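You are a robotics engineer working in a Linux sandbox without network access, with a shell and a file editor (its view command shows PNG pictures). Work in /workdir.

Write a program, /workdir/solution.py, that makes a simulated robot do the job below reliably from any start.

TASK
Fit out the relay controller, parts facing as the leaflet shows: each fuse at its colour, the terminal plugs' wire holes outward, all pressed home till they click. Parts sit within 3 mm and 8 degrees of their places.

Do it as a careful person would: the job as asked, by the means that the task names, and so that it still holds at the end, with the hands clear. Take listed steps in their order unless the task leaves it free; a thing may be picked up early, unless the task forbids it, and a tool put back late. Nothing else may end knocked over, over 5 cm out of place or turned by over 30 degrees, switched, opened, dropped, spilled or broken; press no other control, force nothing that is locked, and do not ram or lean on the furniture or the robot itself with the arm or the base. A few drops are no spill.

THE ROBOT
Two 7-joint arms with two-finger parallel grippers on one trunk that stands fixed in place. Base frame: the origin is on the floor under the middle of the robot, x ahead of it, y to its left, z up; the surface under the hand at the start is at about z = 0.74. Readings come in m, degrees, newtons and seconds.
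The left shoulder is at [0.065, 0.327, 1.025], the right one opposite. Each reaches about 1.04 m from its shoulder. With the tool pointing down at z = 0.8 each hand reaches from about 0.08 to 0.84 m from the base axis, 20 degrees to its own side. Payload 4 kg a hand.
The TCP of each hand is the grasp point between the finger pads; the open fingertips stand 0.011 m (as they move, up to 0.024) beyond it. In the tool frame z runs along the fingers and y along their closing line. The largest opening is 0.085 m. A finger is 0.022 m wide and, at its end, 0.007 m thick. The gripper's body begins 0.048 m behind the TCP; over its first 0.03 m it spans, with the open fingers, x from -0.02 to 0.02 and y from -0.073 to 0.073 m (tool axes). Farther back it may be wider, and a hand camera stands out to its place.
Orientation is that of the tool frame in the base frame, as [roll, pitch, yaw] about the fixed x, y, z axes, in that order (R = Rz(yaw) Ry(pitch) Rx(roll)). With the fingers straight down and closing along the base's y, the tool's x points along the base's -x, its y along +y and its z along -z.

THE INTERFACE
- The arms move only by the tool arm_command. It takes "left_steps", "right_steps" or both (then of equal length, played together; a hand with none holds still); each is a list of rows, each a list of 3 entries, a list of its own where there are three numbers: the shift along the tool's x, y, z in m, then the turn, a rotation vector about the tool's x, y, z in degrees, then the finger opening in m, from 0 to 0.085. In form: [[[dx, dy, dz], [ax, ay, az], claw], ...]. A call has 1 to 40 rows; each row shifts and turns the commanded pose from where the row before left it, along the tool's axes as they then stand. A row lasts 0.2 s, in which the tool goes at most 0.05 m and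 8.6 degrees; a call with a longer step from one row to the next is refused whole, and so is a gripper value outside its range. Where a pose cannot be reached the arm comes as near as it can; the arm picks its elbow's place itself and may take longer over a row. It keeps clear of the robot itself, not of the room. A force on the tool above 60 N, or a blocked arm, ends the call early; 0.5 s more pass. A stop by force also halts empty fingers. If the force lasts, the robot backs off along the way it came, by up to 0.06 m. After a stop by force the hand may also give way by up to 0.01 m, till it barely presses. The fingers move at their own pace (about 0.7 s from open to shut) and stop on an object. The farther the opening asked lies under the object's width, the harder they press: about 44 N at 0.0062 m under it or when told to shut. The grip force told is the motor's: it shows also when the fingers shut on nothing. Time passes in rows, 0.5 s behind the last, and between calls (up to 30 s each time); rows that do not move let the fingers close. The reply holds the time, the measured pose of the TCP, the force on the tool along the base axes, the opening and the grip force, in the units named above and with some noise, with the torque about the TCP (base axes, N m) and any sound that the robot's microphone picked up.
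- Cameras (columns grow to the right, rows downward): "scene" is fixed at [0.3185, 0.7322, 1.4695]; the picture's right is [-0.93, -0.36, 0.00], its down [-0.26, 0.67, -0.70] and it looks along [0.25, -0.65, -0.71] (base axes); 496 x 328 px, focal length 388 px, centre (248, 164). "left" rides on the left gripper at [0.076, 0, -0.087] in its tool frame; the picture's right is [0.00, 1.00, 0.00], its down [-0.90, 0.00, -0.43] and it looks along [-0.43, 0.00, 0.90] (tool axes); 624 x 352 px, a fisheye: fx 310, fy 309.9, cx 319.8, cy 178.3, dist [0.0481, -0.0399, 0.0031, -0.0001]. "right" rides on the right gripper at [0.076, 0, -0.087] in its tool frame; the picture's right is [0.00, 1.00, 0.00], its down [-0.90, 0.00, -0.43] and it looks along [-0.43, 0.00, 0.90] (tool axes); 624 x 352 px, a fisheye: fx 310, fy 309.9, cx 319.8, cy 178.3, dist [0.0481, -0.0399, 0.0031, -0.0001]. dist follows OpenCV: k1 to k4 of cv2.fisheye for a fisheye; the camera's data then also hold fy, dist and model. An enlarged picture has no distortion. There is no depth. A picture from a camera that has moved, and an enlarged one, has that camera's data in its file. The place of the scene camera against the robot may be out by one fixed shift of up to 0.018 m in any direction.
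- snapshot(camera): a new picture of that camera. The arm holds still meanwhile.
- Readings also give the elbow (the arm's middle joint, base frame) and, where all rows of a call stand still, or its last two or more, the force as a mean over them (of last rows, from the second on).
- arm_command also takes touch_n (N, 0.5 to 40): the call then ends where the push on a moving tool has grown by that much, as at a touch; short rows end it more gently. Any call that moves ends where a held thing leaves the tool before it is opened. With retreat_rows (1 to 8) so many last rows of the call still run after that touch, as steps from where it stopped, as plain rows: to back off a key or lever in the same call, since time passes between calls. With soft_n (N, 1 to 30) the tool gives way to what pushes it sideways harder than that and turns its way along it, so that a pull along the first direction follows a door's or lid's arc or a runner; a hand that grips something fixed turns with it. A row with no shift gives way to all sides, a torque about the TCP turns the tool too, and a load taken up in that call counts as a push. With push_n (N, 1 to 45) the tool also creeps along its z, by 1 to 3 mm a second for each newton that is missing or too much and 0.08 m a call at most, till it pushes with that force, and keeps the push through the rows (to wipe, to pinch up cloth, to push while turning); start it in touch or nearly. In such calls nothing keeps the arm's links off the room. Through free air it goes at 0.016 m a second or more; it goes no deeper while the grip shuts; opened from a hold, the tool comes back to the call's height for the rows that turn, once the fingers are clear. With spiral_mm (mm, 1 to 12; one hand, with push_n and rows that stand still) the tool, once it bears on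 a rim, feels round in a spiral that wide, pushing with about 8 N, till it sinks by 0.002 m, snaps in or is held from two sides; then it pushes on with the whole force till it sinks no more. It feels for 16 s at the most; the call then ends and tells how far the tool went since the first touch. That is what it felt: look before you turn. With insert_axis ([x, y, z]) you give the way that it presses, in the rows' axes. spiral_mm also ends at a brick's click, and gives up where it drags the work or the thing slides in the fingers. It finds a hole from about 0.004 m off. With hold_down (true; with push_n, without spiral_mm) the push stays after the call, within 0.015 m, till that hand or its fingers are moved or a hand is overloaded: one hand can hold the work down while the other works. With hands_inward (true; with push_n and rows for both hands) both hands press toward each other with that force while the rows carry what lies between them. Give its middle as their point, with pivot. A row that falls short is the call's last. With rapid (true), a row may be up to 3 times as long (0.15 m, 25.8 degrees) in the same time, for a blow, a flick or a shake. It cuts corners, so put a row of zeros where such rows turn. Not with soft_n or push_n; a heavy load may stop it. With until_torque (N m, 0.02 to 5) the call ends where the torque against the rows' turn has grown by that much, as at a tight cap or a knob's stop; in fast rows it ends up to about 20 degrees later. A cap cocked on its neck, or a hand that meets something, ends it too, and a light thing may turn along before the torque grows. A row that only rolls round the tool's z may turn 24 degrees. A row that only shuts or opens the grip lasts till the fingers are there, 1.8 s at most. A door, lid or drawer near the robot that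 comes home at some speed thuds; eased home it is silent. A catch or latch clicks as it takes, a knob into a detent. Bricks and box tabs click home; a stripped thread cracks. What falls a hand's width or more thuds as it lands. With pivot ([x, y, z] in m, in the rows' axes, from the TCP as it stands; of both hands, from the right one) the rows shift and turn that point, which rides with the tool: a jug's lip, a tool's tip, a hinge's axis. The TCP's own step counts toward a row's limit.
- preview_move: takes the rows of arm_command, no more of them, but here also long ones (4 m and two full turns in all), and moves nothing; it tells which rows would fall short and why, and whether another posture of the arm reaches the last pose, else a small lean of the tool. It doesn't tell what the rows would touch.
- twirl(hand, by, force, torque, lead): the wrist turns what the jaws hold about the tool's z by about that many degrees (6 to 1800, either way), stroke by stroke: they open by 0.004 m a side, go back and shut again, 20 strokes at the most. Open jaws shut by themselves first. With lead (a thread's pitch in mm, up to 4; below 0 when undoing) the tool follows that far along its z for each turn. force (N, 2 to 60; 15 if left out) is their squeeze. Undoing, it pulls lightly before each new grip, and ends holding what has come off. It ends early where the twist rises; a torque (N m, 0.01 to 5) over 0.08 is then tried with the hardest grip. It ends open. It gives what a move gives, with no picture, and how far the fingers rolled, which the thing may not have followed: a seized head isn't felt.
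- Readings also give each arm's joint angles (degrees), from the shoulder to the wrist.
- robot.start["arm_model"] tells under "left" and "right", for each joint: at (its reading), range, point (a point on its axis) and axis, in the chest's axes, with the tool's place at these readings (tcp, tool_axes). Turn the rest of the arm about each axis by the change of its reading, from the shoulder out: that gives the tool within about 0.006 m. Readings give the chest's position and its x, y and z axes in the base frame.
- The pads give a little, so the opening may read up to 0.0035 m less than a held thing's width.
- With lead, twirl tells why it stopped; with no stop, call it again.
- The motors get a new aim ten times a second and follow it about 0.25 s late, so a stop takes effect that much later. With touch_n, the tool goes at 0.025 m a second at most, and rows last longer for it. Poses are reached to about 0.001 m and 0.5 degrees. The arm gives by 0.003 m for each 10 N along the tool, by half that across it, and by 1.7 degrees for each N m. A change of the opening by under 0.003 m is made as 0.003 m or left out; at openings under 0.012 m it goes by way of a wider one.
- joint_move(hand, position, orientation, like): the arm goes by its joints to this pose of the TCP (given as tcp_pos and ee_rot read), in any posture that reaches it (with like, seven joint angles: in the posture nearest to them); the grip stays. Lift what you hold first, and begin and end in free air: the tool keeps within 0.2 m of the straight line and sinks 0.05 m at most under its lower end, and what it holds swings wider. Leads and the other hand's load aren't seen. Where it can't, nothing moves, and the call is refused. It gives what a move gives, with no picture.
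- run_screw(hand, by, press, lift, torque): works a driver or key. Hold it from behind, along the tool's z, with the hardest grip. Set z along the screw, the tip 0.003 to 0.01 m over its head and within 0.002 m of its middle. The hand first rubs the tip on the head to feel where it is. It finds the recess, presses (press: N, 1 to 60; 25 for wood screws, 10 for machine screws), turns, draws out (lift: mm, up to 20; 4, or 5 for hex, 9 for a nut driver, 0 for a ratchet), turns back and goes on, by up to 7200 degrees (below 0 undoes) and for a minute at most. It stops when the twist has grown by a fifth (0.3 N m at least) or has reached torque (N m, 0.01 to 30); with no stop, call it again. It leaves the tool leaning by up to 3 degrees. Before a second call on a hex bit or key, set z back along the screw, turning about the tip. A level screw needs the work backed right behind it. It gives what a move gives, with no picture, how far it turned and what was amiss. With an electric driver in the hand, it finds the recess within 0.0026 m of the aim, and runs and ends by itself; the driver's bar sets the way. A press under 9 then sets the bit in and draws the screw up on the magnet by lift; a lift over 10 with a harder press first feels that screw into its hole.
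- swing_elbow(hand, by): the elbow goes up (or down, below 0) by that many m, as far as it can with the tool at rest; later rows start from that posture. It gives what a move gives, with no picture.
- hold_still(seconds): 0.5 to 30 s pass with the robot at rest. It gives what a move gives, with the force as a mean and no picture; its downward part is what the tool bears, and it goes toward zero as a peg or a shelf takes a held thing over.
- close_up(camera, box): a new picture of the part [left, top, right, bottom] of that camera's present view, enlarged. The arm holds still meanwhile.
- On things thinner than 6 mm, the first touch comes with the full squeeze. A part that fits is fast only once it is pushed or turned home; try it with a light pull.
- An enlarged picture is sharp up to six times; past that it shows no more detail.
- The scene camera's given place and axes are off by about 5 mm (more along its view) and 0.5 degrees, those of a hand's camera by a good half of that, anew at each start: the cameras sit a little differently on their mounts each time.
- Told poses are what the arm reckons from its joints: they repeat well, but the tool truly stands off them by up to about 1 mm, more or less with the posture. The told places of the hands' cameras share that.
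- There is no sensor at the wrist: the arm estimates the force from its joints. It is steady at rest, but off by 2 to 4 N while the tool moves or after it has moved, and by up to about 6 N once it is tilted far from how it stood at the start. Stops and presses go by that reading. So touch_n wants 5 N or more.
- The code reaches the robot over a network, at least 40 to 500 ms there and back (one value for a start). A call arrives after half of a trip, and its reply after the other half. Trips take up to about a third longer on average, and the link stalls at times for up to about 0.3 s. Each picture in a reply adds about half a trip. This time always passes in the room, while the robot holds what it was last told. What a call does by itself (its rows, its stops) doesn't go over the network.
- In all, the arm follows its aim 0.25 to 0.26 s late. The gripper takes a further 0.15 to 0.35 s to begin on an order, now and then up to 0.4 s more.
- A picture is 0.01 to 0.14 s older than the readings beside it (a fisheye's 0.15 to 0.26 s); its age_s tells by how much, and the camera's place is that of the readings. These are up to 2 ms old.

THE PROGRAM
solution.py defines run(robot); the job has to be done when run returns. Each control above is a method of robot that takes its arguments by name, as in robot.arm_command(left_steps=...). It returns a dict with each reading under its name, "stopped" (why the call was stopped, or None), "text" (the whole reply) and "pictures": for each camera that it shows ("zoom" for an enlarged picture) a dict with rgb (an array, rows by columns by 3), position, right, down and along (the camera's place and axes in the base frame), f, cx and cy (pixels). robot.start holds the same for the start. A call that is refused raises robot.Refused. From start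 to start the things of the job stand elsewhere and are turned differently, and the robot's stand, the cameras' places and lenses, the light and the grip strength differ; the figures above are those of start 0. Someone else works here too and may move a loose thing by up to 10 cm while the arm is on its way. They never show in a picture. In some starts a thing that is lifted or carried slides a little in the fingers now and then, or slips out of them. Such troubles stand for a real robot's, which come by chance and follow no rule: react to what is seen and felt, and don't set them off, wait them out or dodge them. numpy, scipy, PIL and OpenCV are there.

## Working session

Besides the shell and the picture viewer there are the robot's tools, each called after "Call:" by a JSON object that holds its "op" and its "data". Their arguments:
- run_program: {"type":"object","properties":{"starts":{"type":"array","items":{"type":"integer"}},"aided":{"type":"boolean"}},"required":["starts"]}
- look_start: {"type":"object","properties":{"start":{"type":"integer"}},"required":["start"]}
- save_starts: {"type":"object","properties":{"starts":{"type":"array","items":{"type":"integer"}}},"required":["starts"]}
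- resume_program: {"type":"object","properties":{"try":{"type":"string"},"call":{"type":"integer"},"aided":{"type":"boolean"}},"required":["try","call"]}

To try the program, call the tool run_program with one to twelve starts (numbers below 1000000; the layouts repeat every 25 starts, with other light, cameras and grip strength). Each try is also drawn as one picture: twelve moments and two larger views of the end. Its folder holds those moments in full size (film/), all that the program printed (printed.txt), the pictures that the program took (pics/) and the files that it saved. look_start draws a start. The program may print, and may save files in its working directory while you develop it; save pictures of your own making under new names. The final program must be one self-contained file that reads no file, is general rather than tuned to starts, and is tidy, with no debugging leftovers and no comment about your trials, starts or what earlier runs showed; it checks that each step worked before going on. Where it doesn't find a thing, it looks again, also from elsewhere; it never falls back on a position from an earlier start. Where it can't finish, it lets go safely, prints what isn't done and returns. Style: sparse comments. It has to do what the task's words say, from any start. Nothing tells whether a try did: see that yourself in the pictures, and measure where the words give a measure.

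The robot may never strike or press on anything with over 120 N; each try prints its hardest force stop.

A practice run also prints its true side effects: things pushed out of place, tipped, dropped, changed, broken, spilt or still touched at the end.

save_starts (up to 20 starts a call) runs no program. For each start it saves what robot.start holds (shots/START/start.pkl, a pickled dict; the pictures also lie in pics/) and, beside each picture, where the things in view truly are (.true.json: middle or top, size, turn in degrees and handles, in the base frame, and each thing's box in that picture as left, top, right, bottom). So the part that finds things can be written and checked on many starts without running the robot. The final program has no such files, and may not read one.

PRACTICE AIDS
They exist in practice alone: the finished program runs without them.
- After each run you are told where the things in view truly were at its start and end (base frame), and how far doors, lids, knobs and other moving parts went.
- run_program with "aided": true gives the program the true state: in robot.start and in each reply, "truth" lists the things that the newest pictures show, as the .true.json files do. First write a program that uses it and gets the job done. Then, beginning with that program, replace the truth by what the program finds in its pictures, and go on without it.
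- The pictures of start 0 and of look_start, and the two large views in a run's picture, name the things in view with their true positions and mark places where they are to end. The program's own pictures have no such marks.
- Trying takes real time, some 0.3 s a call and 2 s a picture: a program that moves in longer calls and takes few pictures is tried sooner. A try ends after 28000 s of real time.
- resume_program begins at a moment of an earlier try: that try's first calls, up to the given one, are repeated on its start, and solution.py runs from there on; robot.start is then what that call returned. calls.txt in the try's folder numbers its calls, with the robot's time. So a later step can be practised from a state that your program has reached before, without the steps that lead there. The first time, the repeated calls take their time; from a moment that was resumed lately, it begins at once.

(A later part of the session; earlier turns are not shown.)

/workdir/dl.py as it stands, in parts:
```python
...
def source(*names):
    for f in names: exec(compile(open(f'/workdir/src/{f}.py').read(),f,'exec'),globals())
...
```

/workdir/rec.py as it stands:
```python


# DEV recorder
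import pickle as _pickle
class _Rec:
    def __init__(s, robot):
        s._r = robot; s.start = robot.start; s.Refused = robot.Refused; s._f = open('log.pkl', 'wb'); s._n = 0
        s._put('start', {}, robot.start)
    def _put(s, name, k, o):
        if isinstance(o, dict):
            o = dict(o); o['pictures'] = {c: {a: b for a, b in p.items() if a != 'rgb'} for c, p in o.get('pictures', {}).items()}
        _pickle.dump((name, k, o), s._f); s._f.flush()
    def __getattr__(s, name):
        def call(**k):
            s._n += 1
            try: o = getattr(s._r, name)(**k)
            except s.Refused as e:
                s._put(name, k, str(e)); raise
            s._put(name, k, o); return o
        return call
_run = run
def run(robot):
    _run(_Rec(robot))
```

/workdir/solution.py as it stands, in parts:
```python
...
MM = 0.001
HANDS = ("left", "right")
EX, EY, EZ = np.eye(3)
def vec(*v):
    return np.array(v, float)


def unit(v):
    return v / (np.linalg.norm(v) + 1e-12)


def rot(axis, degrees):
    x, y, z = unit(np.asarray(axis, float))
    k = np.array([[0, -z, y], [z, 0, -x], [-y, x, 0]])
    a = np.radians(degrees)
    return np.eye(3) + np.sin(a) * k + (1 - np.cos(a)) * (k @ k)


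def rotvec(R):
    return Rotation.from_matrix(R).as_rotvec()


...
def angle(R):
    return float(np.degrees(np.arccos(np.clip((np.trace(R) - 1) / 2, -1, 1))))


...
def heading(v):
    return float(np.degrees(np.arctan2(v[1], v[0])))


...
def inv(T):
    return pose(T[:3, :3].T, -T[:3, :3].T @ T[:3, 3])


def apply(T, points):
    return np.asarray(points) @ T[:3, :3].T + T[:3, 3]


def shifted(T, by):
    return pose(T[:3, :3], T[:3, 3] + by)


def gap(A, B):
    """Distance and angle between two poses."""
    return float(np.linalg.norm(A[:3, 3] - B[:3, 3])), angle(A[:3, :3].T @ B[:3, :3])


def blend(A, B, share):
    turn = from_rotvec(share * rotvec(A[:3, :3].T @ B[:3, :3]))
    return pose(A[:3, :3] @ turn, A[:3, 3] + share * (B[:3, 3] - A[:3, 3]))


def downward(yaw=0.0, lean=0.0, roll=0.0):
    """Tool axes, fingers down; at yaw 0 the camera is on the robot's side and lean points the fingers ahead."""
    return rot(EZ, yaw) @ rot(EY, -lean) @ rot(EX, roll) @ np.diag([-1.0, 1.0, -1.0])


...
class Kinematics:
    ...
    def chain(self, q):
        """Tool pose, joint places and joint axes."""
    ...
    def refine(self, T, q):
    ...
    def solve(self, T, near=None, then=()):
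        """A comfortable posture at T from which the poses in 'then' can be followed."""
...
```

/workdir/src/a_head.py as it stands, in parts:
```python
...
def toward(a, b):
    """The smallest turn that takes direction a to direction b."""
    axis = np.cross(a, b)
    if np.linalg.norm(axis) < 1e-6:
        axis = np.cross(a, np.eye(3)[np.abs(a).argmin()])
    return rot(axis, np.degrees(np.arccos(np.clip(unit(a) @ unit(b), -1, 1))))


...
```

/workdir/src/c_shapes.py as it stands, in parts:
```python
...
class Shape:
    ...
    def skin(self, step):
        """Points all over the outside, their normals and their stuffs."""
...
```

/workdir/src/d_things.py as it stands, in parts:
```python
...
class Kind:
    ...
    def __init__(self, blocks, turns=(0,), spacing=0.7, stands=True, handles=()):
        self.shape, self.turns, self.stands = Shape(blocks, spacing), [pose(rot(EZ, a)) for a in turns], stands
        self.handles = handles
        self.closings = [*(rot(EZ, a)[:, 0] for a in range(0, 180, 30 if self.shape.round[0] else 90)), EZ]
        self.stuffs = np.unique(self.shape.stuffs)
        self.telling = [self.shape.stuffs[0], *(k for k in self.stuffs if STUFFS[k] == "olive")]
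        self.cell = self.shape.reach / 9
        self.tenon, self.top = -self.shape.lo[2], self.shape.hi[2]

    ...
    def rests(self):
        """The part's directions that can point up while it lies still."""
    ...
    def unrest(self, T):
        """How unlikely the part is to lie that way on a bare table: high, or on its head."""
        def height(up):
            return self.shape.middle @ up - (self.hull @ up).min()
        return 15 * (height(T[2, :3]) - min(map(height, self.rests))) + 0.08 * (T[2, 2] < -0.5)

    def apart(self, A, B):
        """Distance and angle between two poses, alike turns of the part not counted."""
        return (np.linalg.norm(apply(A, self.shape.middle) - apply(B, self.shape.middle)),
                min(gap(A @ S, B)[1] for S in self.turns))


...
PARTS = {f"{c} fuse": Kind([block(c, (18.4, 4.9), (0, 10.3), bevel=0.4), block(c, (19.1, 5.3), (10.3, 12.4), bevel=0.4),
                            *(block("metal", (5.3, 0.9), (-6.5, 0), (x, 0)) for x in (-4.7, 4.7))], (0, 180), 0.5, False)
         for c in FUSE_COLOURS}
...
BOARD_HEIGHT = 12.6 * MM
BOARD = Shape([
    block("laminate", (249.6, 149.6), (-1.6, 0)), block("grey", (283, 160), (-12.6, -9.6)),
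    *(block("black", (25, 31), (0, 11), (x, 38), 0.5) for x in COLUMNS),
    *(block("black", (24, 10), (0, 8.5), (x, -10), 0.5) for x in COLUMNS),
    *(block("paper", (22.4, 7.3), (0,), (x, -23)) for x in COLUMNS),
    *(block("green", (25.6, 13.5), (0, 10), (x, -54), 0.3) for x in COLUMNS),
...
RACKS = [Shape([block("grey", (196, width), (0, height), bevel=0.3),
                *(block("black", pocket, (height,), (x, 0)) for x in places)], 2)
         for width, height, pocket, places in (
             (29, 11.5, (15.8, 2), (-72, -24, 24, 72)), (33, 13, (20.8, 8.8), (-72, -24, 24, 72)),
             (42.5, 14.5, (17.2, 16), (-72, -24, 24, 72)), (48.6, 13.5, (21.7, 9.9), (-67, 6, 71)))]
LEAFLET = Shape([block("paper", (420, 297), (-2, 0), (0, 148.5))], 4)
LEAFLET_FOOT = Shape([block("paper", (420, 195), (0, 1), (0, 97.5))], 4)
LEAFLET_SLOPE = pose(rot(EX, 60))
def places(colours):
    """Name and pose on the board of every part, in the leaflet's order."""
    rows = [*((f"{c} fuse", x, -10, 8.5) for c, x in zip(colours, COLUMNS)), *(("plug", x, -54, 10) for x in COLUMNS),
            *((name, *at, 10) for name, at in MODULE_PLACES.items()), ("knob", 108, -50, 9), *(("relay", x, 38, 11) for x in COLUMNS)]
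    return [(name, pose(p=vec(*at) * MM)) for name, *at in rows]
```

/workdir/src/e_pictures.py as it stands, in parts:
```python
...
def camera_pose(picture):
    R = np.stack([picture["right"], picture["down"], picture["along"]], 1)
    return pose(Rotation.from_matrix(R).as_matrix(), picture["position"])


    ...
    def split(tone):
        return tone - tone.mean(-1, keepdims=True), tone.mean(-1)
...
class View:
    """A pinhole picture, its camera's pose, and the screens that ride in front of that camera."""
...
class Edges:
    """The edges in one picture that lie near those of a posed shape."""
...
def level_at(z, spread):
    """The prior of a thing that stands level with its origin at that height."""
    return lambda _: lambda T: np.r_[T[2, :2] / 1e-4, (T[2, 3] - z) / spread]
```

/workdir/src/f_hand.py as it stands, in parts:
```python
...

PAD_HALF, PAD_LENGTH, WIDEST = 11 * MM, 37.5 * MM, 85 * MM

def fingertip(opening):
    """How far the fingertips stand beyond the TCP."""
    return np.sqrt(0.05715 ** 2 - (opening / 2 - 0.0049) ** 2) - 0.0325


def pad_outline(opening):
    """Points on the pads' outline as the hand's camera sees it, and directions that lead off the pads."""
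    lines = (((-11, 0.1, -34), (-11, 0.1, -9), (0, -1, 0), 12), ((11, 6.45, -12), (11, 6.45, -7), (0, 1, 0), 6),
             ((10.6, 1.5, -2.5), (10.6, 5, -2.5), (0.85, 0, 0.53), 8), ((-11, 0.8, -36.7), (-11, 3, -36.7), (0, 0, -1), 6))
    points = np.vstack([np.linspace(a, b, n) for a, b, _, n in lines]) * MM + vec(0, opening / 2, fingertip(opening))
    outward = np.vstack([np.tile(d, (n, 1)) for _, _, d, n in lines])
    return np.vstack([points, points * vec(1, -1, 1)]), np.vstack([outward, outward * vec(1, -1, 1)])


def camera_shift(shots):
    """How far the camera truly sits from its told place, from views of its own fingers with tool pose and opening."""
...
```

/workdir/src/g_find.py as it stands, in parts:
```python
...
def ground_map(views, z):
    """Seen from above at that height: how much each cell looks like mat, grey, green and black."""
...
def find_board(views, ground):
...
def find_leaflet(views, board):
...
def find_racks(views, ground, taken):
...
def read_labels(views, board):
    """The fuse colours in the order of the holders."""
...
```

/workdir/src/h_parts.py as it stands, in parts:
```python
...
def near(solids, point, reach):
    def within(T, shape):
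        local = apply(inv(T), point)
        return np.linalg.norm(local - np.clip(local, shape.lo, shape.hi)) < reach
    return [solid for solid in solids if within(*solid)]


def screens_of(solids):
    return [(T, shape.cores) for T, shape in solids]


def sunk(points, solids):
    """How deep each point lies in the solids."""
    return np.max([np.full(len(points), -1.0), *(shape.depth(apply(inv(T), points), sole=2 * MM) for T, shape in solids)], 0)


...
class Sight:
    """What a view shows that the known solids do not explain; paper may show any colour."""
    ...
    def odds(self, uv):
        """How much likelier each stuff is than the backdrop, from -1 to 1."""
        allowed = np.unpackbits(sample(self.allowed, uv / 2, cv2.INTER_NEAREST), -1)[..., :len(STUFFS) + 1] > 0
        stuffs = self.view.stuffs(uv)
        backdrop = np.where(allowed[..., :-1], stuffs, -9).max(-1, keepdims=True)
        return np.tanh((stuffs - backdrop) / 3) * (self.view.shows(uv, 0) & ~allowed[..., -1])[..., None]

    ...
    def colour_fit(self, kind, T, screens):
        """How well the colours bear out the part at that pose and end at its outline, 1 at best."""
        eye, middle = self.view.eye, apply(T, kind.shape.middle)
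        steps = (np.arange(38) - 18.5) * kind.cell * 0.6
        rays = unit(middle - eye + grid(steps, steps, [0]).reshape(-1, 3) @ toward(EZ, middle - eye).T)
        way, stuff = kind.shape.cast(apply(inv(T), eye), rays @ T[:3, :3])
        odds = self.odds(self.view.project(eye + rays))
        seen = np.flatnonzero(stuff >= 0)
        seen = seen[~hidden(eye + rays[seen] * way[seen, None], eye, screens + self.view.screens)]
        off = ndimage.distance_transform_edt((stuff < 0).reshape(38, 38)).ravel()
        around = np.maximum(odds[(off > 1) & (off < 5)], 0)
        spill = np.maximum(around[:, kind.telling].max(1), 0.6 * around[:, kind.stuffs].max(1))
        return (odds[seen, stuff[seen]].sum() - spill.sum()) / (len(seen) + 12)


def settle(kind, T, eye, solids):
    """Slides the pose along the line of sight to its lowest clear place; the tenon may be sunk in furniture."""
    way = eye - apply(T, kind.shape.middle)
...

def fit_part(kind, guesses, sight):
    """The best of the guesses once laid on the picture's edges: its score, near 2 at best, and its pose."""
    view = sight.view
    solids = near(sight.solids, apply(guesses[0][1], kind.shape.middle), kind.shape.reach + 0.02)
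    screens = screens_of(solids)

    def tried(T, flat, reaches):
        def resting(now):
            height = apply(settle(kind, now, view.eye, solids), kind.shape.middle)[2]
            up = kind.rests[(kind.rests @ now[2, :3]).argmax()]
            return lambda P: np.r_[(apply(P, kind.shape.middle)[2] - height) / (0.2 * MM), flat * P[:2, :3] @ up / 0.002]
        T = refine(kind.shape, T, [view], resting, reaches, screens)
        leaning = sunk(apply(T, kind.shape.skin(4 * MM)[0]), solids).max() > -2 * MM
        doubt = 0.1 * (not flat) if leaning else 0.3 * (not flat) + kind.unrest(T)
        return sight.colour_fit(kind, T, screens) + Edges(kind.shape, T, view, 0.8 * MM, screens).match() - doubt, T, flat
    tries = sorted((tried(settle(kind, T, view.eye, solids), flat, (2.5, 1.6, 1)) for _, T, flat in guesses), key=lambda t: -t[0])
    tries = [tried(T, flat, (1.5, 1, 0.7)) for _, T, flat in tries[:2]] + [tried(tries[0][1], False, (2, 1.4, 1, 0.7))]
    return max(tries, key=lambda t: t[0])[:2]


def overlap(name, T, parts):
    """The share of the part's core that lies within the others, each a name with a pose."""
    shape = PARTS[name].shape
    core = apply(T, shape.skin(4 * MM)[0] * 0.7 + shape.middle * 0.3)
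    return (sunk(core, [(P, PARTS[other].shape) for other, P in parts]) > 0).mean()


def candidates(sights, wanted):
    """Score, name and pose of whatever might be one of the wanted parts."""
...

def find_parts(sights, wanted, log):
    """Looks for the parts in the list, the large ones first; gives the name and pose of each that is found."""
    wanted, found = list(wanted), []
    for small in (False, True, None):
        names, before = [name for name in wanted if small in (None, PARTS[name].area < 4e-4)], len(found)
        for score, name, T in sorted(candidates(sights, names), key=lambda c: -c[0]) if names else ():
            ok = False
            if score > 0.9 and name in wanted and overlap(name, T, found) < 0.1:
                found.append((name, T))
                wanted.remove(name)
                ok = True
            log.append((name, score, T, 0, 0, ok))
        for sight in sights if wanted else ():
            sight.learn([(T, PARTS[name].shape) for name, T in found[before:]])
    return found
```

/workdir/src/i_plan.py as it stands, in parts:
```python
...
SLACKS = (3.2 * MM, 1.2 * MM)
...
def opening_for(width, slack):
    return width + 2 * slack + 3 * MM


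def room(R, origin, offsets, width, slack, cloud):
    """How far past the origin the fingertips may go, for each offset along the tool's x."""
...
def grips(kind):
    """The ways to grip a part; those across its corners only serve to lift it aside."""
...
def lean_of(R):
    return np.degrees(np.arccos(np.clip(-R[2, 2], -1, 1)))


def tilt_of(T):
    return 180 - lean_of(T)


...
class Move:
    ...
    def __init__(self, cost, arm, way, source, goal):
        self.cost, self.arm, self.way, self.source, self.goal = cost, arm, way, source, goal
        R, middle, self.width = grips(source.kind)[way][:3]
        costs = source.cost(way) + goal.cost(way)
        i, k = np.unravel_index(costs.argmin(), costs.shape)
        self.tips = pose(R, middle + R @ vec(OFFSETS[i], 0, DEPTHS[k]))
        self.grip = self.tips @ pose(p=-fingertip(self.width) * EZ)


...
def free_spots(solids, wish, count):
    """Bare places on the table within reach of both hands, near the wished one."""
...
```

```bash
cd /workdir && python3 - <<'EOF'
s=open('src/h_parts.py').read()
a=s.index("def fit_part("); b=s.index("def overlap(")
s=s[:a]+'''def fit_part(kind, guesses, sights, expected=None):
    """The best of the guesses once laid on the pictures' edges: its score, near 2 at best, and its pose."""
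    views, eye = [sight.view for sight in sights], sights[0].view.eye
    solids = near(sights[0].solids, apply(guesses[0][1], kind.shape.middle), kind.shape.reach + 0.02)
    screens = screens_of(solids)

    def leaning(T):
        return sunk(apply(T, kind.shape.skin(4 * MM)[0]), solids).max() > -2 * MM

    def tried(T, flat, reaches):
        def resting(now):
            height = apply(settle(kind, now, eye, solids), kind.shape.middle)[2]
            spread = MM * (2 if len(views) > 1 and leaning(now) else 0.15)
            up = kind.rests[(kind.rests @ now[2, :3]).argmax()]
            return lambda P: np.r_[(apply(P, kind.shape.middle)[2] - height) / spread, flat * P[:2, :3] @ up / 0.002]
        T = refine(kind.shape, T, views, resting, reaches, screens)
        doubt = 0.12 * (not flat) if leaning(T) else 0.3 * (not flat) + kind.unrest(T)
        if expected is not None and np.less(kind.apart(T, expected), (6 * MM, 20)).all():
            doubt -= 0.15
        return np.mean([sight.score(kind, T, screens) for sight in sights]) - doubt, T, flat
    tries = sorted((tried(settle(kind, T, eye, solids), flat, (2.5, 1.6, 1)) for _, T, flat in guesses), key=lambda t: -t[0])
    tries = [tried(T, flat, (1.5, 1, 0.7)) for _, T, flat in tries[:2]] + [tried(tries[0][1], False, (2, 1.4, 1, 0.7))]
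    return max(tries, key=lambda t: t[0])[:2]


def fit_held(kind, T, tool, sight):
    """Score and pose of a part between the pads, where it can only have slid and swung."""
    axis, anchor = T[:3, :3].T @ tool[:3, 1], apply(inv(T), apply(tool, fingertip(0.02) * EZ))

    def prior(_):
        def misfits(P):
            slid = (apply(P, anchor) - apply(T, anchor)) @ tool[:3, :3]
            return np.r_[slid / (vec(0.5, 0.15, 0.5) * MM), (P[:3, :3] @ axis) @ tool[:3, [0, 2]] / 0.002]
        return misfits

    def tried(P, reaches):
        P = refine(kind.shape, P, [sight.view], prior, reaches)
        distance, turn = kind.apart(P, T)
        return sight.score(kind, P, []) - 12 * distance - 0.003 * turn, P
    best = tried(T, (2, 1.2, 0.8, 0.5))
    if best[0] < 1.3:
        pivot = pose(tool[:3, :3], apply(T, anchor))
        starts = (pivot @ pose(rot(EY, swing), MM * vec(x, 0, z)) @ inv(pivot) @ T
                  for swing in (-16, 0, 16) for x in (-4, 0, 4) for z in (-3, 0, 3, 6))
        other = max((tried(P, (2.5, 1.5)) for P in starts), key=lambda t: t[0])
        best = max(best, tried(other[1], (1.2, 0.8, 0.5)), key=lambda t: t[0])
    return best


'''+s[b:]
s=s.replace("fit_part(kind, guesses, sight)\n","fit_part(kind, guesses, [sight])\n")
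s=s.replace('''        return (odds[seen, stuff[seen]].sum() - spill.sum()) / (len(seen) + 12)
''','''        return (odds[seen, stuff[seen]].sum() - spill.sum()) / (len(seen) + 12)

    def score(self, kind, T, screens):
        return self.colour_fit(kind, T, screens) + Edges(kind.shape, T, self.view, 0.8 * MM, screens).match()
''')
s=s.replace("def find_parts(sights, wanted, log):","def find_parts(sights, wanted):")
s=s.replace('''            ok = False
''','').replace('''                ok = True
            log.append((name, score, T, 0, 0, ok))
''','')
open('src/h_parts.py','w').write(s)
s=open('src/f_hand.py').read()
s=s.replace('''def pad_outline(''','''def finger_boxes(opening):
    """Pads, bars and knuckles in the tool's frame."""
    one = MM * np.array([[(-11, 0, -37.5), (11, 6.4, 0)], [(-7.5, 6, -38), (7.5, 13, -6)], [(-20, -3, -70), (20, 22, -38)]])
    one = one + vec(0, opening / 2, fingertip(opening))
    return np.vstack([one, np.sort(one * vec(1, -1, 1), 1)])


def pad_outline(''')
s=s.replace("PAD_HALF, PAD_LENGTH, WIDEST = 11 * MM, 37.5 * MM, 85 * MM","WIDEST = 85 * MM")
open('src/f_hand.py','w').write(s)
s=open('src/d_things.py').read()
s=s.replace("self.tenon, self.top = -self.shape.lo[2], self.shape.hi[2]","self.entry = -self.shape.lo[2] or 10.5 * MM")
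open('src/d_things.py','w').write(s)
EOF
cat > src/j_arm.py <<'EOF'


# ---------------------------------------------------------------- the arms

class Trouble(Exception):
    """A step that did not work."""


class Slipped(Trouble):
    """The part has left the fingers."""


class Link:
    """The robot and its latest readings."""

    def __init__(self, robot):
        self.robot, self.readings, self.clicks = robot, robot.start, 0

    def __call__(self, control, **arguments):
        try:
            reply = getattr(self.robot, control)(**arguments)
        except self.robot.Refused as refusal:
            raise Trouble(f"{control} was refused: {refusal}") from None
        if "left_tcp_pos" in reply:
            self.readings = reply
        self.clicks += any(sound in str(reply.get("heard")) for sound in ("snap", "click"))
        return reply


# Place in the tool's frame and radius of the balls that enclose the hand.
HAND_BALLS = MM * np.array([(0, 0, 25, 28), (0, 32, 0, 28), (0, -32, 0, 28), (0, 45, -55, 40), (0, -45, -55, 40),
                            (70, 0, -107, 52), (0, 0, -120, 55), (0, 0, -185, 55), (0, 0, -250, 55)])


class Arm:
    def __init__(self, link, side):
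        self.link, self.side = link, side
        start, picture = link.readings, link.readings["pictures"][side]
        self.kin = Kinematics(start["arm_model"][side], pose(np.array(start["chest axes"]).T, start["chest position"]))
        self.mount = inv(self.pose) @ camera_pose(picture)
        self.lens = np.array([[picture["f"], 0, picture["cx"]], [0, picture["fy"], picture["cy"]], [0, 0, 1]]), vec(*picture["dist"])
        self.frame = vec(*picture["rgb"].shape[1::-1])
        self.shift, self.gain = None, np.ones(3)
        self.claw, self.holding = WIDEST, 0.0
        self.rest = pose(downward(), (0.3, 0.47 * self.kin.side, 1.02))
        self.other, self.leaflet = None, None

    @property
    def pose(self):
        readings = self.link.readings
        return pose(Rotation.from_euler("xyz", readings[self.side + "_ee_rot"], degrees=True).as_matrix(), readings[self.side + "_tcp_pos"])

    @property
    def joints(self):
        return vec(*self.link.readings[self.side + "_joint angles"])

    @property
    def opening(self):
        return self.link.readings[self.side + "_gripper_width"]

    def strain(self, T):
        return 0.4 * max(self.kin.cost(T), self.kin.cost(shifted(T, 0.09 * EZ)))

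    def checked(self, reply):
        if self.holding and self.opening < min(self.holding - 4 * MM, 3 * MM):
            self.holding = 0.0
            raise Slipped("the part left the fingers")
        return reply

    def command(self, rows, **options):
        return self.checked(self.link("arm_command", **{self.side + "_steps": [[*row, self.claw] for row in rows]}, **options))

    def grip(self, opening):
        self.claw, self.holding = float(min(opening, WIDEST)), 0.0
        self.command([([0, 0, 0], [0, 0, 0])])

    def line(self, *poses, step=0.025, **options):
        """Goes straight through the poses; tells whether it came to the last one unstopped."""
        rows, A = [], self.pose
        for B in poses:
            count = 1 + int(max(np.array(gap(A, B)) / (step, 7)))
            for i in range(count):
                D = inv(blend(A, B, i / count)) @ blend(A, B, (i + 1) / count)
                rows.append((D[:3, 3].tolist(), np.degrees(rotvec(D[:3, :3])).tolist()))
            A = B
        stopped = any(self.command(rows[i:i + 40], **options)["stopped"] for i in range(0, len(rows), 40))
        return not stopped and np.less(gap(self.pose, A), (4 * MM, 3)).all()

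    def slide(self, *poses, **options):
        if not self.line(*poses, **options):
            raise Trouble("the hand did not get there")

    def push(self, force, way=0.035):
        """Goes down until it bears with that force; tells whether it did."""
        return not self.line(shifted(self.pose, -way * EZ), step=1.5 * MM, touch_n=force)

    def balls(self, q):
        T, points, _ = self.kin.chain(q)
        limb = np.vstack([np.linspace(points[5], points[3], 5), (points[3] + points[1]) / 2])
        return np.vstack([apply(T, HAND_BALLS[:, :3]), limb]), np.r_[HAND_BALLS[:, 3], np.full(len(limb), 0.055)]

    def clearances(self, postures):
        """For each posture, the room to spare over the work, to the back wall, to the other arm and to the leaflet."""
        theirs, their_radii = self.other.balls(self.other.joints)
        rooms = []
        for centres, radii in map(self.balls, postures):
            to_other = np.linalg.norm(centres[:, None] - theirs, axis=2) - their_radii - 0.025
            to_leaflet = self.leaflet.query(centres)[0] - 0.012 if self.leaflet else np.ones(len(radii))
            rooms.append((np.stack([centres[:, 2] - TABLE - 0.055, 1.02 - centres[:, 0], to_other.min(1), to_leaflet]) - radii).min(1))
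        return np.array(rooms)

    def routes(self, goal):
        """Lists of postures that lead to the goal, the plainest first."""
        def moved(q, up, back):
            T = self.kin.chain(q)[0]
            return self.kin.refine(shifted(T, up * EZ + back * unit((self.kin.shoulder - T[:3, 3]) * (EX + EY))), q)
        start = self.joints
        yield [goal]
        for up, back in ((0.07, 0.03), (0.14, 0.08), (0.1, 0.18), (0.25, 0.15)):
            yield [moved((start + goal) / 2, up, back), goal]
            yield [moved(start, up, back), moved(goal, up, back), goal]
            yield [*(moved(q, up, back) for q in np.linspace(start, goal, 4)), goal]
        home = self.kin.solve(pose(downward(), (0.42, 0.25 * self.kin.side, 1.05)), (start + goal) / 2)
        yield [home, goal]
        yield [moved(start, 0.1, 0.06), home, moved(goal, 0.1, 0.06), goal]

    def go(self, T, then=()):
        """Goes through free air to that pose, in a posture from which the poses in 'then' can be followed."""
        goal = self.kin.solve(T, self.joints, then)
        if goal is None:
            raise Trouble("out of reach")
        for route in self.routes(goal):
            if any(q is None for q in route):
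                continue
            stops = [self.joints, *route]
            rooms = self.clearances(np.vstack([np.linspace(a, b, 2 + int(np.abs(a - b).max() / 5)) for a, b in zip(stops, route)]))
            if (rooms.min(0) < np.minimum(rooms[[0, -1]].min(0), 0) - 4 * MM).any():
                continue
            try:
                for q in route:
                    P = T if q is goal else self.kin.chain(q)[0]
                    angles = Rotation.from_matrix(P[:3, :3]).as_euler("xyz", degrees=True)
                    reply = self.link("joint_move", hand=self.side, position=P[:3, 3].tolist(), orientation=angles.tolist(), like=q.tolist())
                    if reply["stopped"]:
                        break
            except Trouble:
                continue
            self.checked(reply)
            if np.less(gap(self.pose, T), (5 * MM, 3)).all():
                return
        raise Trouble("no free way")

    def park(self):
        if gap(self.pose, self.rest)[0] > 0.02:
            self.go(self.rest)

    def close_up(self, box):
        picture = self.link("close_up", camera=self.side, box=[int(b) for b in box])["pictures"]["zoom"]
        tool = camera_pose(picture) @ inv(self.mount)
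        view = View(picture, np.zeros(3) if self.shift is None else self.shift, self.gain, [(tool, finger_boxes(self.opening))])
        view.tool = tool
        return view

    def settle(self):
        self.checked(self.link("hold_still", seconds=0.5))

    def look(self, point, field):
        """An enlarged picture about that point, that wide."""
        self.settle()
        p = apply(inv(self.pose @ self.mount), point)
        uv = cv2.fisheye.projectPoints(p.reshape(1, 1, 3), np.zeros(3), np.zeros(3), *self.lens)[0].ravel()
        half = int(np.clip(field / 2 / np.linalg.norm(p) * self.lens[0][0, 0], 52, (self.frame[1] - 2) / 2))
        uv = np.clip(uv, half, self.frame - 1 - half)
        return self.close_up([*(uv - half), *(uv + half)])

    def tiles(self):
        """Two wide pictures of the table; the first ones also serve to set the camera's place and colours right."""
        shots = []
        for opening in (0.04, WIDEST) if self.shift is None else ():
            self.grip(opening)
            self.settle()
            view = self.close_up([150, 130, 490, 351])
            shots.append((view, view.tool, self.opening))
        if shots:
            self.shift = camera_shift(shots)[0]
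        else:
            self.settle()
        views = [self.close_up(box) for box in ([120, 0, 350, 230], [290, 0, 520, 230])]
        if shots:
            gain = PALETTE["mat"][0] / np.median(np.vstack([view.rgb[200::4, ::4].reshape(-1, 3) for view in views]), 0)
            self.gain[:] = gain / gain.mean()
        return views
EOF
cat > src/k_job.py <<'EOF'


# ---------------------------------------------------------------- the job

def trace(*words):  #DEV
    print(f"{JOB.link.readings['time']:6.1f}", *(np.round(w, 2) if isinstance(w, (float, np.ndarray)) else w for w in words), flush=True)  #DEV


def truth(name, T):  #DEV
    c = apply(T, PARTS[name].shape.middle)  #DEV
    things = [t for t in getattr(JOB.link.robot, "truth", None) or [] if name.split()[0] in t["name"] or name == "plug" and "plug" in t["name"]]  #DEV
    if not things: return ""  #DEV
    t = min(things, key=lambda t: np.linalg.norm(t["centre"] - c))  #DEV
    return f"err {np.round((c - t['centre']) / MM, 1)} tilt {tilt_of(T):.0f}/{t['tilt']} yaw {heading(T[:3, 0]):.0f}/{t['yaw']}"  #DEV


class Thing:
    def __init__(self, name, T, shape=None):
        self.name, self.T, self.kind = name, T, PARTS.get(name)
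        self.shape = shape or self.kind.shape
        self.placed, self.tries = False, 0

    @property
    def middle(self):
        return apply(self.T, self.shape.middle)


class Place:
    def __init__(self, name, T):
        self.name, self.T, self.filled = name, T, False


def hover(tool):
    return shifted(tool, 0.03 * EZ - 0.04 * tool[:3, 2])


class Job:
    SWEEP = (("left", 0.25, ((0.36, 0), (0.55, 0), (0.69, 15))), ("right", -0.44, ((0.36, 0), (0.55, 0), (0.69, 15))),
             ("right", -0.08, ((0.69, 15), (0.55, 0), (0.36, 0))))
    SECOND_SWEEP = (("left", 0.48, ((0.33, 0), (0.52, 0), (0.7, 25))), ("left", 0.1, ((0.7, 25), (0.62, 0), (0.45, 0), (0.3, 0))),
                    ("right", -0.26, ((0.3, 0), (0.45, 0), (0.62, 0), (0.7, 25))), ("right", -0.55, ((0.7, 25), (0.47, 0))))

    def __init__(self, robot):
        self.link = Link(robot)
        self.arms = [Arm(self.link, side) for side in HANDS]
        self.arms[0].other, self.arms[1].other = self.arms[::-1]
        self.arm = self.arms[0]
        self.board, self.furniture, self.loose, self.places = None, [], [], []
        self.failures = []

    def things(self, but=None):
        fitted = [Thing(place.name, self.board.T @ place.T) for place in self.places if place.filled]
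        return [thing for thing in self.furniture + fitted + self.loose if thing is not but]

    def solids(self, but=None):
        return [(thing.T, thing.shape) for thing in self.things(but)]

    def use(self, arm):
        arm.other.park()
        self.arm = arm
        return arm

    # ------------------------------------------------------------ looking

    def sweep(self, columns):
        views = []
        for side, y, stops in columns:
            for x, lean in stops:
                try:
                    arm = self.use(self.arms[HANDS.index(side)])
                    if arm.claw != WIDEST:
                        arm.grip(WIDEST)
                    arm.go(pose(downward(0, lean), (x, y, TABLE + 0.26)))
                    views += arm.tiles()
                except Trouble as trouble:
                    trace("sweep", side, x, y, trouble)  #DEV
                    continue
        return views

    def find_furniture(self, views):
        ground = ground_map(views, TABLE + BOARD_HEIGHT)
        board = find_board(views, ground)
        if board is None:
            return False
        foot = find_leaflet(views, board)
        self.board = Thing("board", board, BOARD)
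        self.furniture = [self.board, *(Thing("rack", *rack) for rack in
                                        find_racks(views, ground, [(board, BOARD), *([] if foot is None else [(foot, LEAFLET_FOOT)])]))]
        if foot is not None:
            self.furniture.append(Thing("leaflet", foot @ LEAFLET_SLOPE, LEAFLET))
            for arm in self.arms:
                arm.leaflet = KDTree(apply(foot @ LEAFLET_SLOPE, LEAFLET.skin(8 * MM)[0]))
        self.places = self.places or [Place(*place) for place in places(read_labels(views, board))]
        return True

    def missing(self):
        names = [place.name for place in self.places if not place.filled]
        for part in self.loose:
            names.remove(part.name)
        return names

    def find_missing(self, views):
        sights = [Sight(view, self.solids()) for view in views]
        self.loose += [Thing(*found) for found in find_parts(sights, self.missing())]

    def survey(self):
        """Finds everything afresh; looks from more places if something stays unseen."""
        self.loose, views = [], []
        for columns in (self.SWEEP, self.SECOND_SWEEP):
            views += self.sweep(columns)
            if self.find_furniture(views):
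                self.find_missing(views)
                trace("survey", len(self.furniture), len(self.loose), "missing", self.missing())  #DEV
                if not self.missing():
                    return

    def search(self, point):
        """Looks for what is missing about that point, then everywhere."""
        for x in (point[0] + 0.02, point[0] - 0.08):
            side = self.arm.side if point[1] * self.arm.kin.side > -0.1 else self.arm.other.side
            self.find_missing(self.sweep([(side, point[1], [(np.clip(x, 0.3, 0.69), np.clip((x - 0.6) * 150, 0, 25))])]))
            trace("search", self.missing())  #DEV
            if not self.missing():
                return
        self.survey()

    def sight(self, part, field):
        """Looks at the part, and corrects the places of the things about it."""
        things = self.things(part)
        sight = Sight(self.arm.look(part.middle, field), [(thing.T, thing.shape) for thing in things])
        for thing, solid in zip(things, sight.solids):
            if near([solid], part.middle, field / 3):
                thing.T = solid[0]
        return sight

    def locate(self, part, sights):
        guesses = [(0, part.T, bool((part.kind.rests @ part.T[2, :3]).max() > 0.999)), *sights[0].guesses(part.kind, part.middle)]
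        score, T = fit_part(part.kind, guesses, sights, part.T if part.placed else None)
        trace(" locate", score, *part.kind.apart(T, part.T) * vec(1000, 1), truth(part.name, T))  #DEV
        if score < 0.95:
            others = [c for c in candidates(sights[:1], [part.name]) if c[0] > score]
            score, _, T = max(others, key=lambda c: c[0], default=(score, None, T))
            trace(" locate again", score, truth(part.name, T))  #DEV
        if score < 0.75:
            self.loose.remove(part)
            raise Trouble(f"the {part.name} is not where it was")
        part.T = T

    def refit_board(self, views, part, held):
        for view in views:
            view.screens = [view.screens[0], (view.tool @ held, part.shape.boxes)]
        screens = screens_of([solid for solid in near(self.solids(part), self.board.middle, 0.15) if solid[1] not in (BOARD, LEAFLET, *RACKS)])
        T = refine(BOARD, self.board.T, views, level_at(TABLE + BOARD_HEIGHT, 0.15 * MM), (5, 3, 2, 1.2, 0.8, 0.6), screens)
        match = Edges(BOARD, T, views[-1], 0.8 * MM, screens).match()
        trace(" board", match, (T[:3, 3] - self.board.T[:3, 3]) / MM, T[2, 3] / MM, heading(T[:3, 0]))  #DEV
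        for view in views:
            view.screens.pop()
        if match < 0.2:
            raise Trouble("the board is not where it was")
        self.board.T = T

    def in_hand(self, part, held, view):
        score, T = fit_held(part.kind, view.tool @ held, view.tool, Sight(view, self.solids(part)))
        D = inv(view.tool) @ T  #DEV
        trace(" held", score, (apply(D, part.shape.middle) - apply(held, part.shape.middle)) / MM, np.degrees(rotvec(D[:3, :3] @ held[:3, :3].T)), truth(part.name, T))  #DEV
        return inv(view.tool) @ T if score > 0.5 else held

    # ------------------------------------------------------------ handling

    def plan(self, part, place, stay=False):
        present = self.arm.pose[:3, :3]

        def surcharge(arm, R):
            cost = 0.5 * (arm is not self.arm) + stay * 4 * (arm is not self.arm or angle(R.T @ present) > 14)
            return cost + sum(3 for who, T in self.failures if who is arm and angle(R.T @ T[:3, :3]) < 25
                              and np.linalg.norm(T[:3, 3] - part.middle) < 0.05)
        move = plan(part.kind, part.T, place and self.board.T @ place.T, self.solids(part), self.arms, surcharge)
        if move is None:
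            raise Trouble(f"no way to grip the {part.name}")
        return move

    def lookout(self, tool):
        """A pose well over the grip and to its side, clear of the leaflet."""
        arm, options = self.arm, []
        for aside in (0.04, -0.04, 0):
            T = shifted(hover(tool), 0.065 * EZ + aside * tool[:3, 1])
            q = arm.kin.solve(T, arm.joints, [hover(tool), tool])
            if q is not None:
                options.append((arm.kin.cost(T) + 2 * (not aside) - 300 * min(arm.clearances([q])[0, 1:].min(), 0), T))
        if not options:
            raise Trouble("out of reach")
        return min(options, key=lambda option: option[0])[1]

    def approach(self, part, place):
        """Brings a hand over the part, looks twice and gives the move to make; None if another approach suits better."""
        move = self.plan(part, place)
        arm, tool = self.use(move.arm), part.T @ move.grip
        trace(part.name, "->", "seat" if move.goal.seat else f"table {tilt_of(move.goal.T):.0f}", arm.side, part.middle, f"tilt {tilt_of(part.T):.0f} lean {lean_of(tool):.0f}>{lean_of(move.goal.T @ move.grip):.0f} cost {move.cost:.1f}")  #DEV
        self.failures.append((arm, tool))
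        if arm.claw != WIDEST:
            arm.grip(WIDEST)
        arm.go(self.lookout(tool), [hover(tool), tool])
        self.failures.pop()
        sights = []
        for field in (0.2, 0.11):
            if sights:
                arm.slide(shifted(hover(tool), 0.055 * EZ), hover(tool))
            sights.insert(0, self.sight(part, field))
            self.locate(part, sights)
            move = self.plan(part, place, stay=True)
            distance, turn = gap(tool, part.T @ move.grip)
            tool = part.T @ move.grip
            if move.arm is not arm or turn > 25 or distance > 0.03:
                trace(" other plan", distance, turn)  #DEV
                return None
        return move

    def pick(self, part, move):
        """Grips and lifts the part; gives its pose in the tool's frame."""
        arm, tool, tips = self.arm, part.T @ move.grip, part.T @ move.tips
        fits = [s for s in SLACKS if room(tips[:3, :3], tips[:3, 3], np.zeros(1), move.width, s, move.source.cloud)[0] > -1e-4]
        self.failures.append((arm, tool))
        arm.grip(opening_for(move.width, max(fits, default=SLACKS[-1])))
        arm.line(hover(tool))
        for force in (8, 11):
            if arm.line(tool, step=5 * MM, touch_n=force) or gap(arm.pose, tool)[0] < 2 * MM:
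                break
        else:
            raise Trouble("the fingers met something on the way")
        off = (arm.pose[:3, 3] - tool[:3, 3]) / MM  #DEV
        opened = arm.claw
        arm.grip(0)
        trace(" gripped", arm.opening / MM, "of", move.width / MM, off, vec(*self.link.readings[arm.side + "_force"]))  #DEV
        if not (3 * MM if move.rough else move.width - 3.5 * MM) < arm.opening < move.width + 2.5 * MM:
            arm.grip(opened)
            raise Trouble(f"the fingers did not close on the {part.name}")
        arm.holding, held = arm.opening, inv(arm.pose) @ part.T
        held[1, 3] = inv(move.grip)[1, 3]
        held = pose(toward(held[:3, :3] @ move.grip[:3, 1], EY)) @ held
        held[1, 3] -= apply(held, move.grip[:3, 3])[1]
        if not arm.line(shifted(arm.pose, 0.014 * EZ), step=3 * MM, touch_n=15):
            arm.grip(opened)
            raise Trouble(f"the {part.name} does not come away")
        self.failures.pop()
        arm.slide(shifted(tool, 0.095 * EZ))
        return held

    def let_go(self):
        arm = self.arm
        arm.grip(arm.opening + 6 * MM)
        arm.line(hover(arm.pose), step=0.012)

    def put_down(self, part, held, T):
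        arm, tool = self.arm, T @ inv(held)
        arm.go(shifted(tool, 0.095 * EZ), [tool])
        if not part.rough:
            held = self.in_hand(part, held, arm.look(apply(arm.pose @ held, part.shape.middle), 0.09))
            tool = T @ inv(held)
        arm.slide(shifted(tool, 0.05 * EZ))
        arm.line(shifted(tool, -0.012 * EZ), step=4 * MM, touch_n=6)
        part.T, part.placed = arm.pose @ held, True
        trace(" down", (arm.pose[:3, 3] - tool[:3, 3]) / MM)  #DEV
        if arm.pose[2, 3] - tool[2, 3] > 6 * MM:
            raise Trouble("something lies in the way")
        part.T = T
        self.let_go()

    def insert(self, part, held, place, turn):
        """Sets the held part into its socket and pushes; tells whether it clicked."""
        arm, kind, clicks = self.arm, part.kind, self.link.clicks

        def tool(height):
            return shifted(self.board.T @ place.T @ turn @ inv(held), height * EZ)

        def seat():
            return apply(self.board.T, place.T[:3, 3])
        arm.go(tool(0.08), [tool(0)])
        views = [arm.look(seat(), 0.2)]
        self.refit_board(views, part, held)
        held = self.in_hand(part, held, arm.look(apply(arm.pose @ held, part.shape.middle), 0.09))
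        arm.slide(tool(0.05), tool(kind.entry + 0.012))
        views.append(arm.look(seat(), 0.12))
        held = self.in_hand(part, held, views[-1])
        self.refit_board(views, part, held)
        arm.slide(tool(kind.entry + 3 * MM), step=0.01)
        arm.push(7)
        height = arm.pose[2, 3] - tool(0)[2, 3]
        trace(" touch", height / MM, (arm.pose[:2, 3] - tool(0)[:2, 3]) / MM, self.link.clicks - clicks)  #DEV
        if height > kind.entry - 2 * MM and self.link.clicks == clicks:
            reply = arm.command([([0, 0, 0], [0, 0, 0])] * 3, push_n=14, spiral_mm=3, insert_axis=(-arm.pose[2, :3]).tolist())
            trace(" spiral", (arm.pose[:3, 3] - tool(0)[:3, 3]) / MM, self.link.clicks - clicks, reply["stopped"][25:70] if reply["stopped"] else None)  #DEV
        for force in (22, 32):
            if self.link.clicks == clicks and arm.pose[2, 3] - tool(0)[2, 3] < kind.entry - 1.5 * MM:
                arm.push(force, 0.045)
                trace(" push", force, (arm.pose[:3, 3] - tool(0)[:3, 3]) / MM, self.link.clicks - clicks)  #DEV
        if self.link.clicks == clicks and arm.pose[2, 3] - tool(0)[2, 3] > kind.entry - 1.5 * MM:
            raise Trouble(f"the {part.name} does not enter its socket")
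        part.T, part.placed = self.board.T @ place.T @ turn, True
        self.let_go()
        return self.link.clicks > clicks

    def rise(self):
        """Lifts the hand clear of the work."""
        arm = self.arm
        if (lack := TABLE + 0.125 - arm.pose[2, 3]) > 0.01:
            arm.line(shifted(arm.pose, lack * EZ))

    def carry(self, part, place):
        """Makes one move with the part toward its place, or with no place aside."""
        part.tries += 1
        move = self.approach(part, place)
        if move is None:
            return
        part.rough = move.rough
        held = self.pick(part, move)
        if not move.goal.seat:
            self.put_down(part, held, move.goal.T)
        elif self.insert(part, held, place, inv(self.board.T @ place.T) @ move.goal.T):
            sight = self.sight(part, 0.1)
            score, T = fit_part(part.kind, [(0, part.T, True)], [sight])
            trace(" HOME", score, *part.kind.apart(T, part.T) * vec(1000, 1), truth(part.name, part.T))  #DEV
            place.filled = True
            self.loose.remove(part)

    def recover(self, part):
        arm = self.arm
        self.rise()
        if arm.holding:
            spot = free_spots(self.solids(part), arm.pose[:3, 3], 1)[0]
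            arm.go(pose(arm.pose[:3, :3], spot + 0.125 * EZ))
            arm.line(shifted(arm.pose, -0.15 * EZ), step=5 * MM, touch_n=7)
            self.let_go()
            self.rise()
            self.loose.remove(part)
        if part not in self.loose:
            self.search(arm.pose[:3, 3])

    def attempt(self, part, place):
        try:
            self.carry(part, place)
        except Trouble as trouble:
            trace("TROUBLE", trouble)  #DEV
            if isinstance(trouble, Slipped):
                self.loose.remove(part)
            self.recover(part)
        self.rise()

    def on_board(self, part):
        return bool(near([(self.board.T, BOARD)], part.middle, 0.01)) and part.middle[2] > TABLE + BOARD_HEIGHT

    def fill(self, place):
        for _ in range(8):
            mine = [part for part in self.loose if part.name == place.name]
            if place.filled or not mine:
                return
            part = min(mine, key=lambda part: (part.tries // 4, not part.placed, -round(part.T[2, 2]), part.middle[0]))
            strays = [other for other in self.loose if other is not part and self.on_board(other) and other.tries < 4]
            self.attempt(*((strays[0], None) if strays else (part, place)))

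    def work(self):
        self.survey()
        for place in self.places:
            self.fill(place)


def run(robot):
    global JOB  #DEV
    job = Job(robot)
    JOB = job  #DEV
    job.work()
    for arm in job.arms:
        arm.park()
    undone = [place.name for place in job.places if not place.filled]
    print("Not fitted: " + ", ".join(undone) if undone else "All parts are fitted.")
EOF
python3 - <<'EOF'
s=open('/workdir/src/i_plan.py').read()
s=s.replace('''        R, middle, self.width = grips(source.kind)[way][:3]
''','''        R, middle, self.width, _, lopsided = grips(source.kind)[way]
        self.rough = not np.isfinite(lopsided).any()
''')
open('/workdir/src/i_plan.py','w').write(s)
s=open('/workdir/rec.py').read()
s=s.replace("            s._put(name, k, o); return o","            s.truth = o.get('truth') or getattr(s, '__dict__').get('truth')\n            s._put(name, k, o); return o")
s=s.replace("s._n = 0\n","s._n = 0; s.truth = None\n")
open('/workdir/rec.py','w').write(s)
EOF
cat > mk.sh <<'EOF'
cd /workdir && cat src/*.py rec.py > solution.py && python3 -m py_compile solution.py && wc -l solution.py
EOF
bash mk.sh; python3 -m pyflakes solution.py 2>&1 | head
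```

```text
1799 solution.py
python3.13: No module named pyflakes
```

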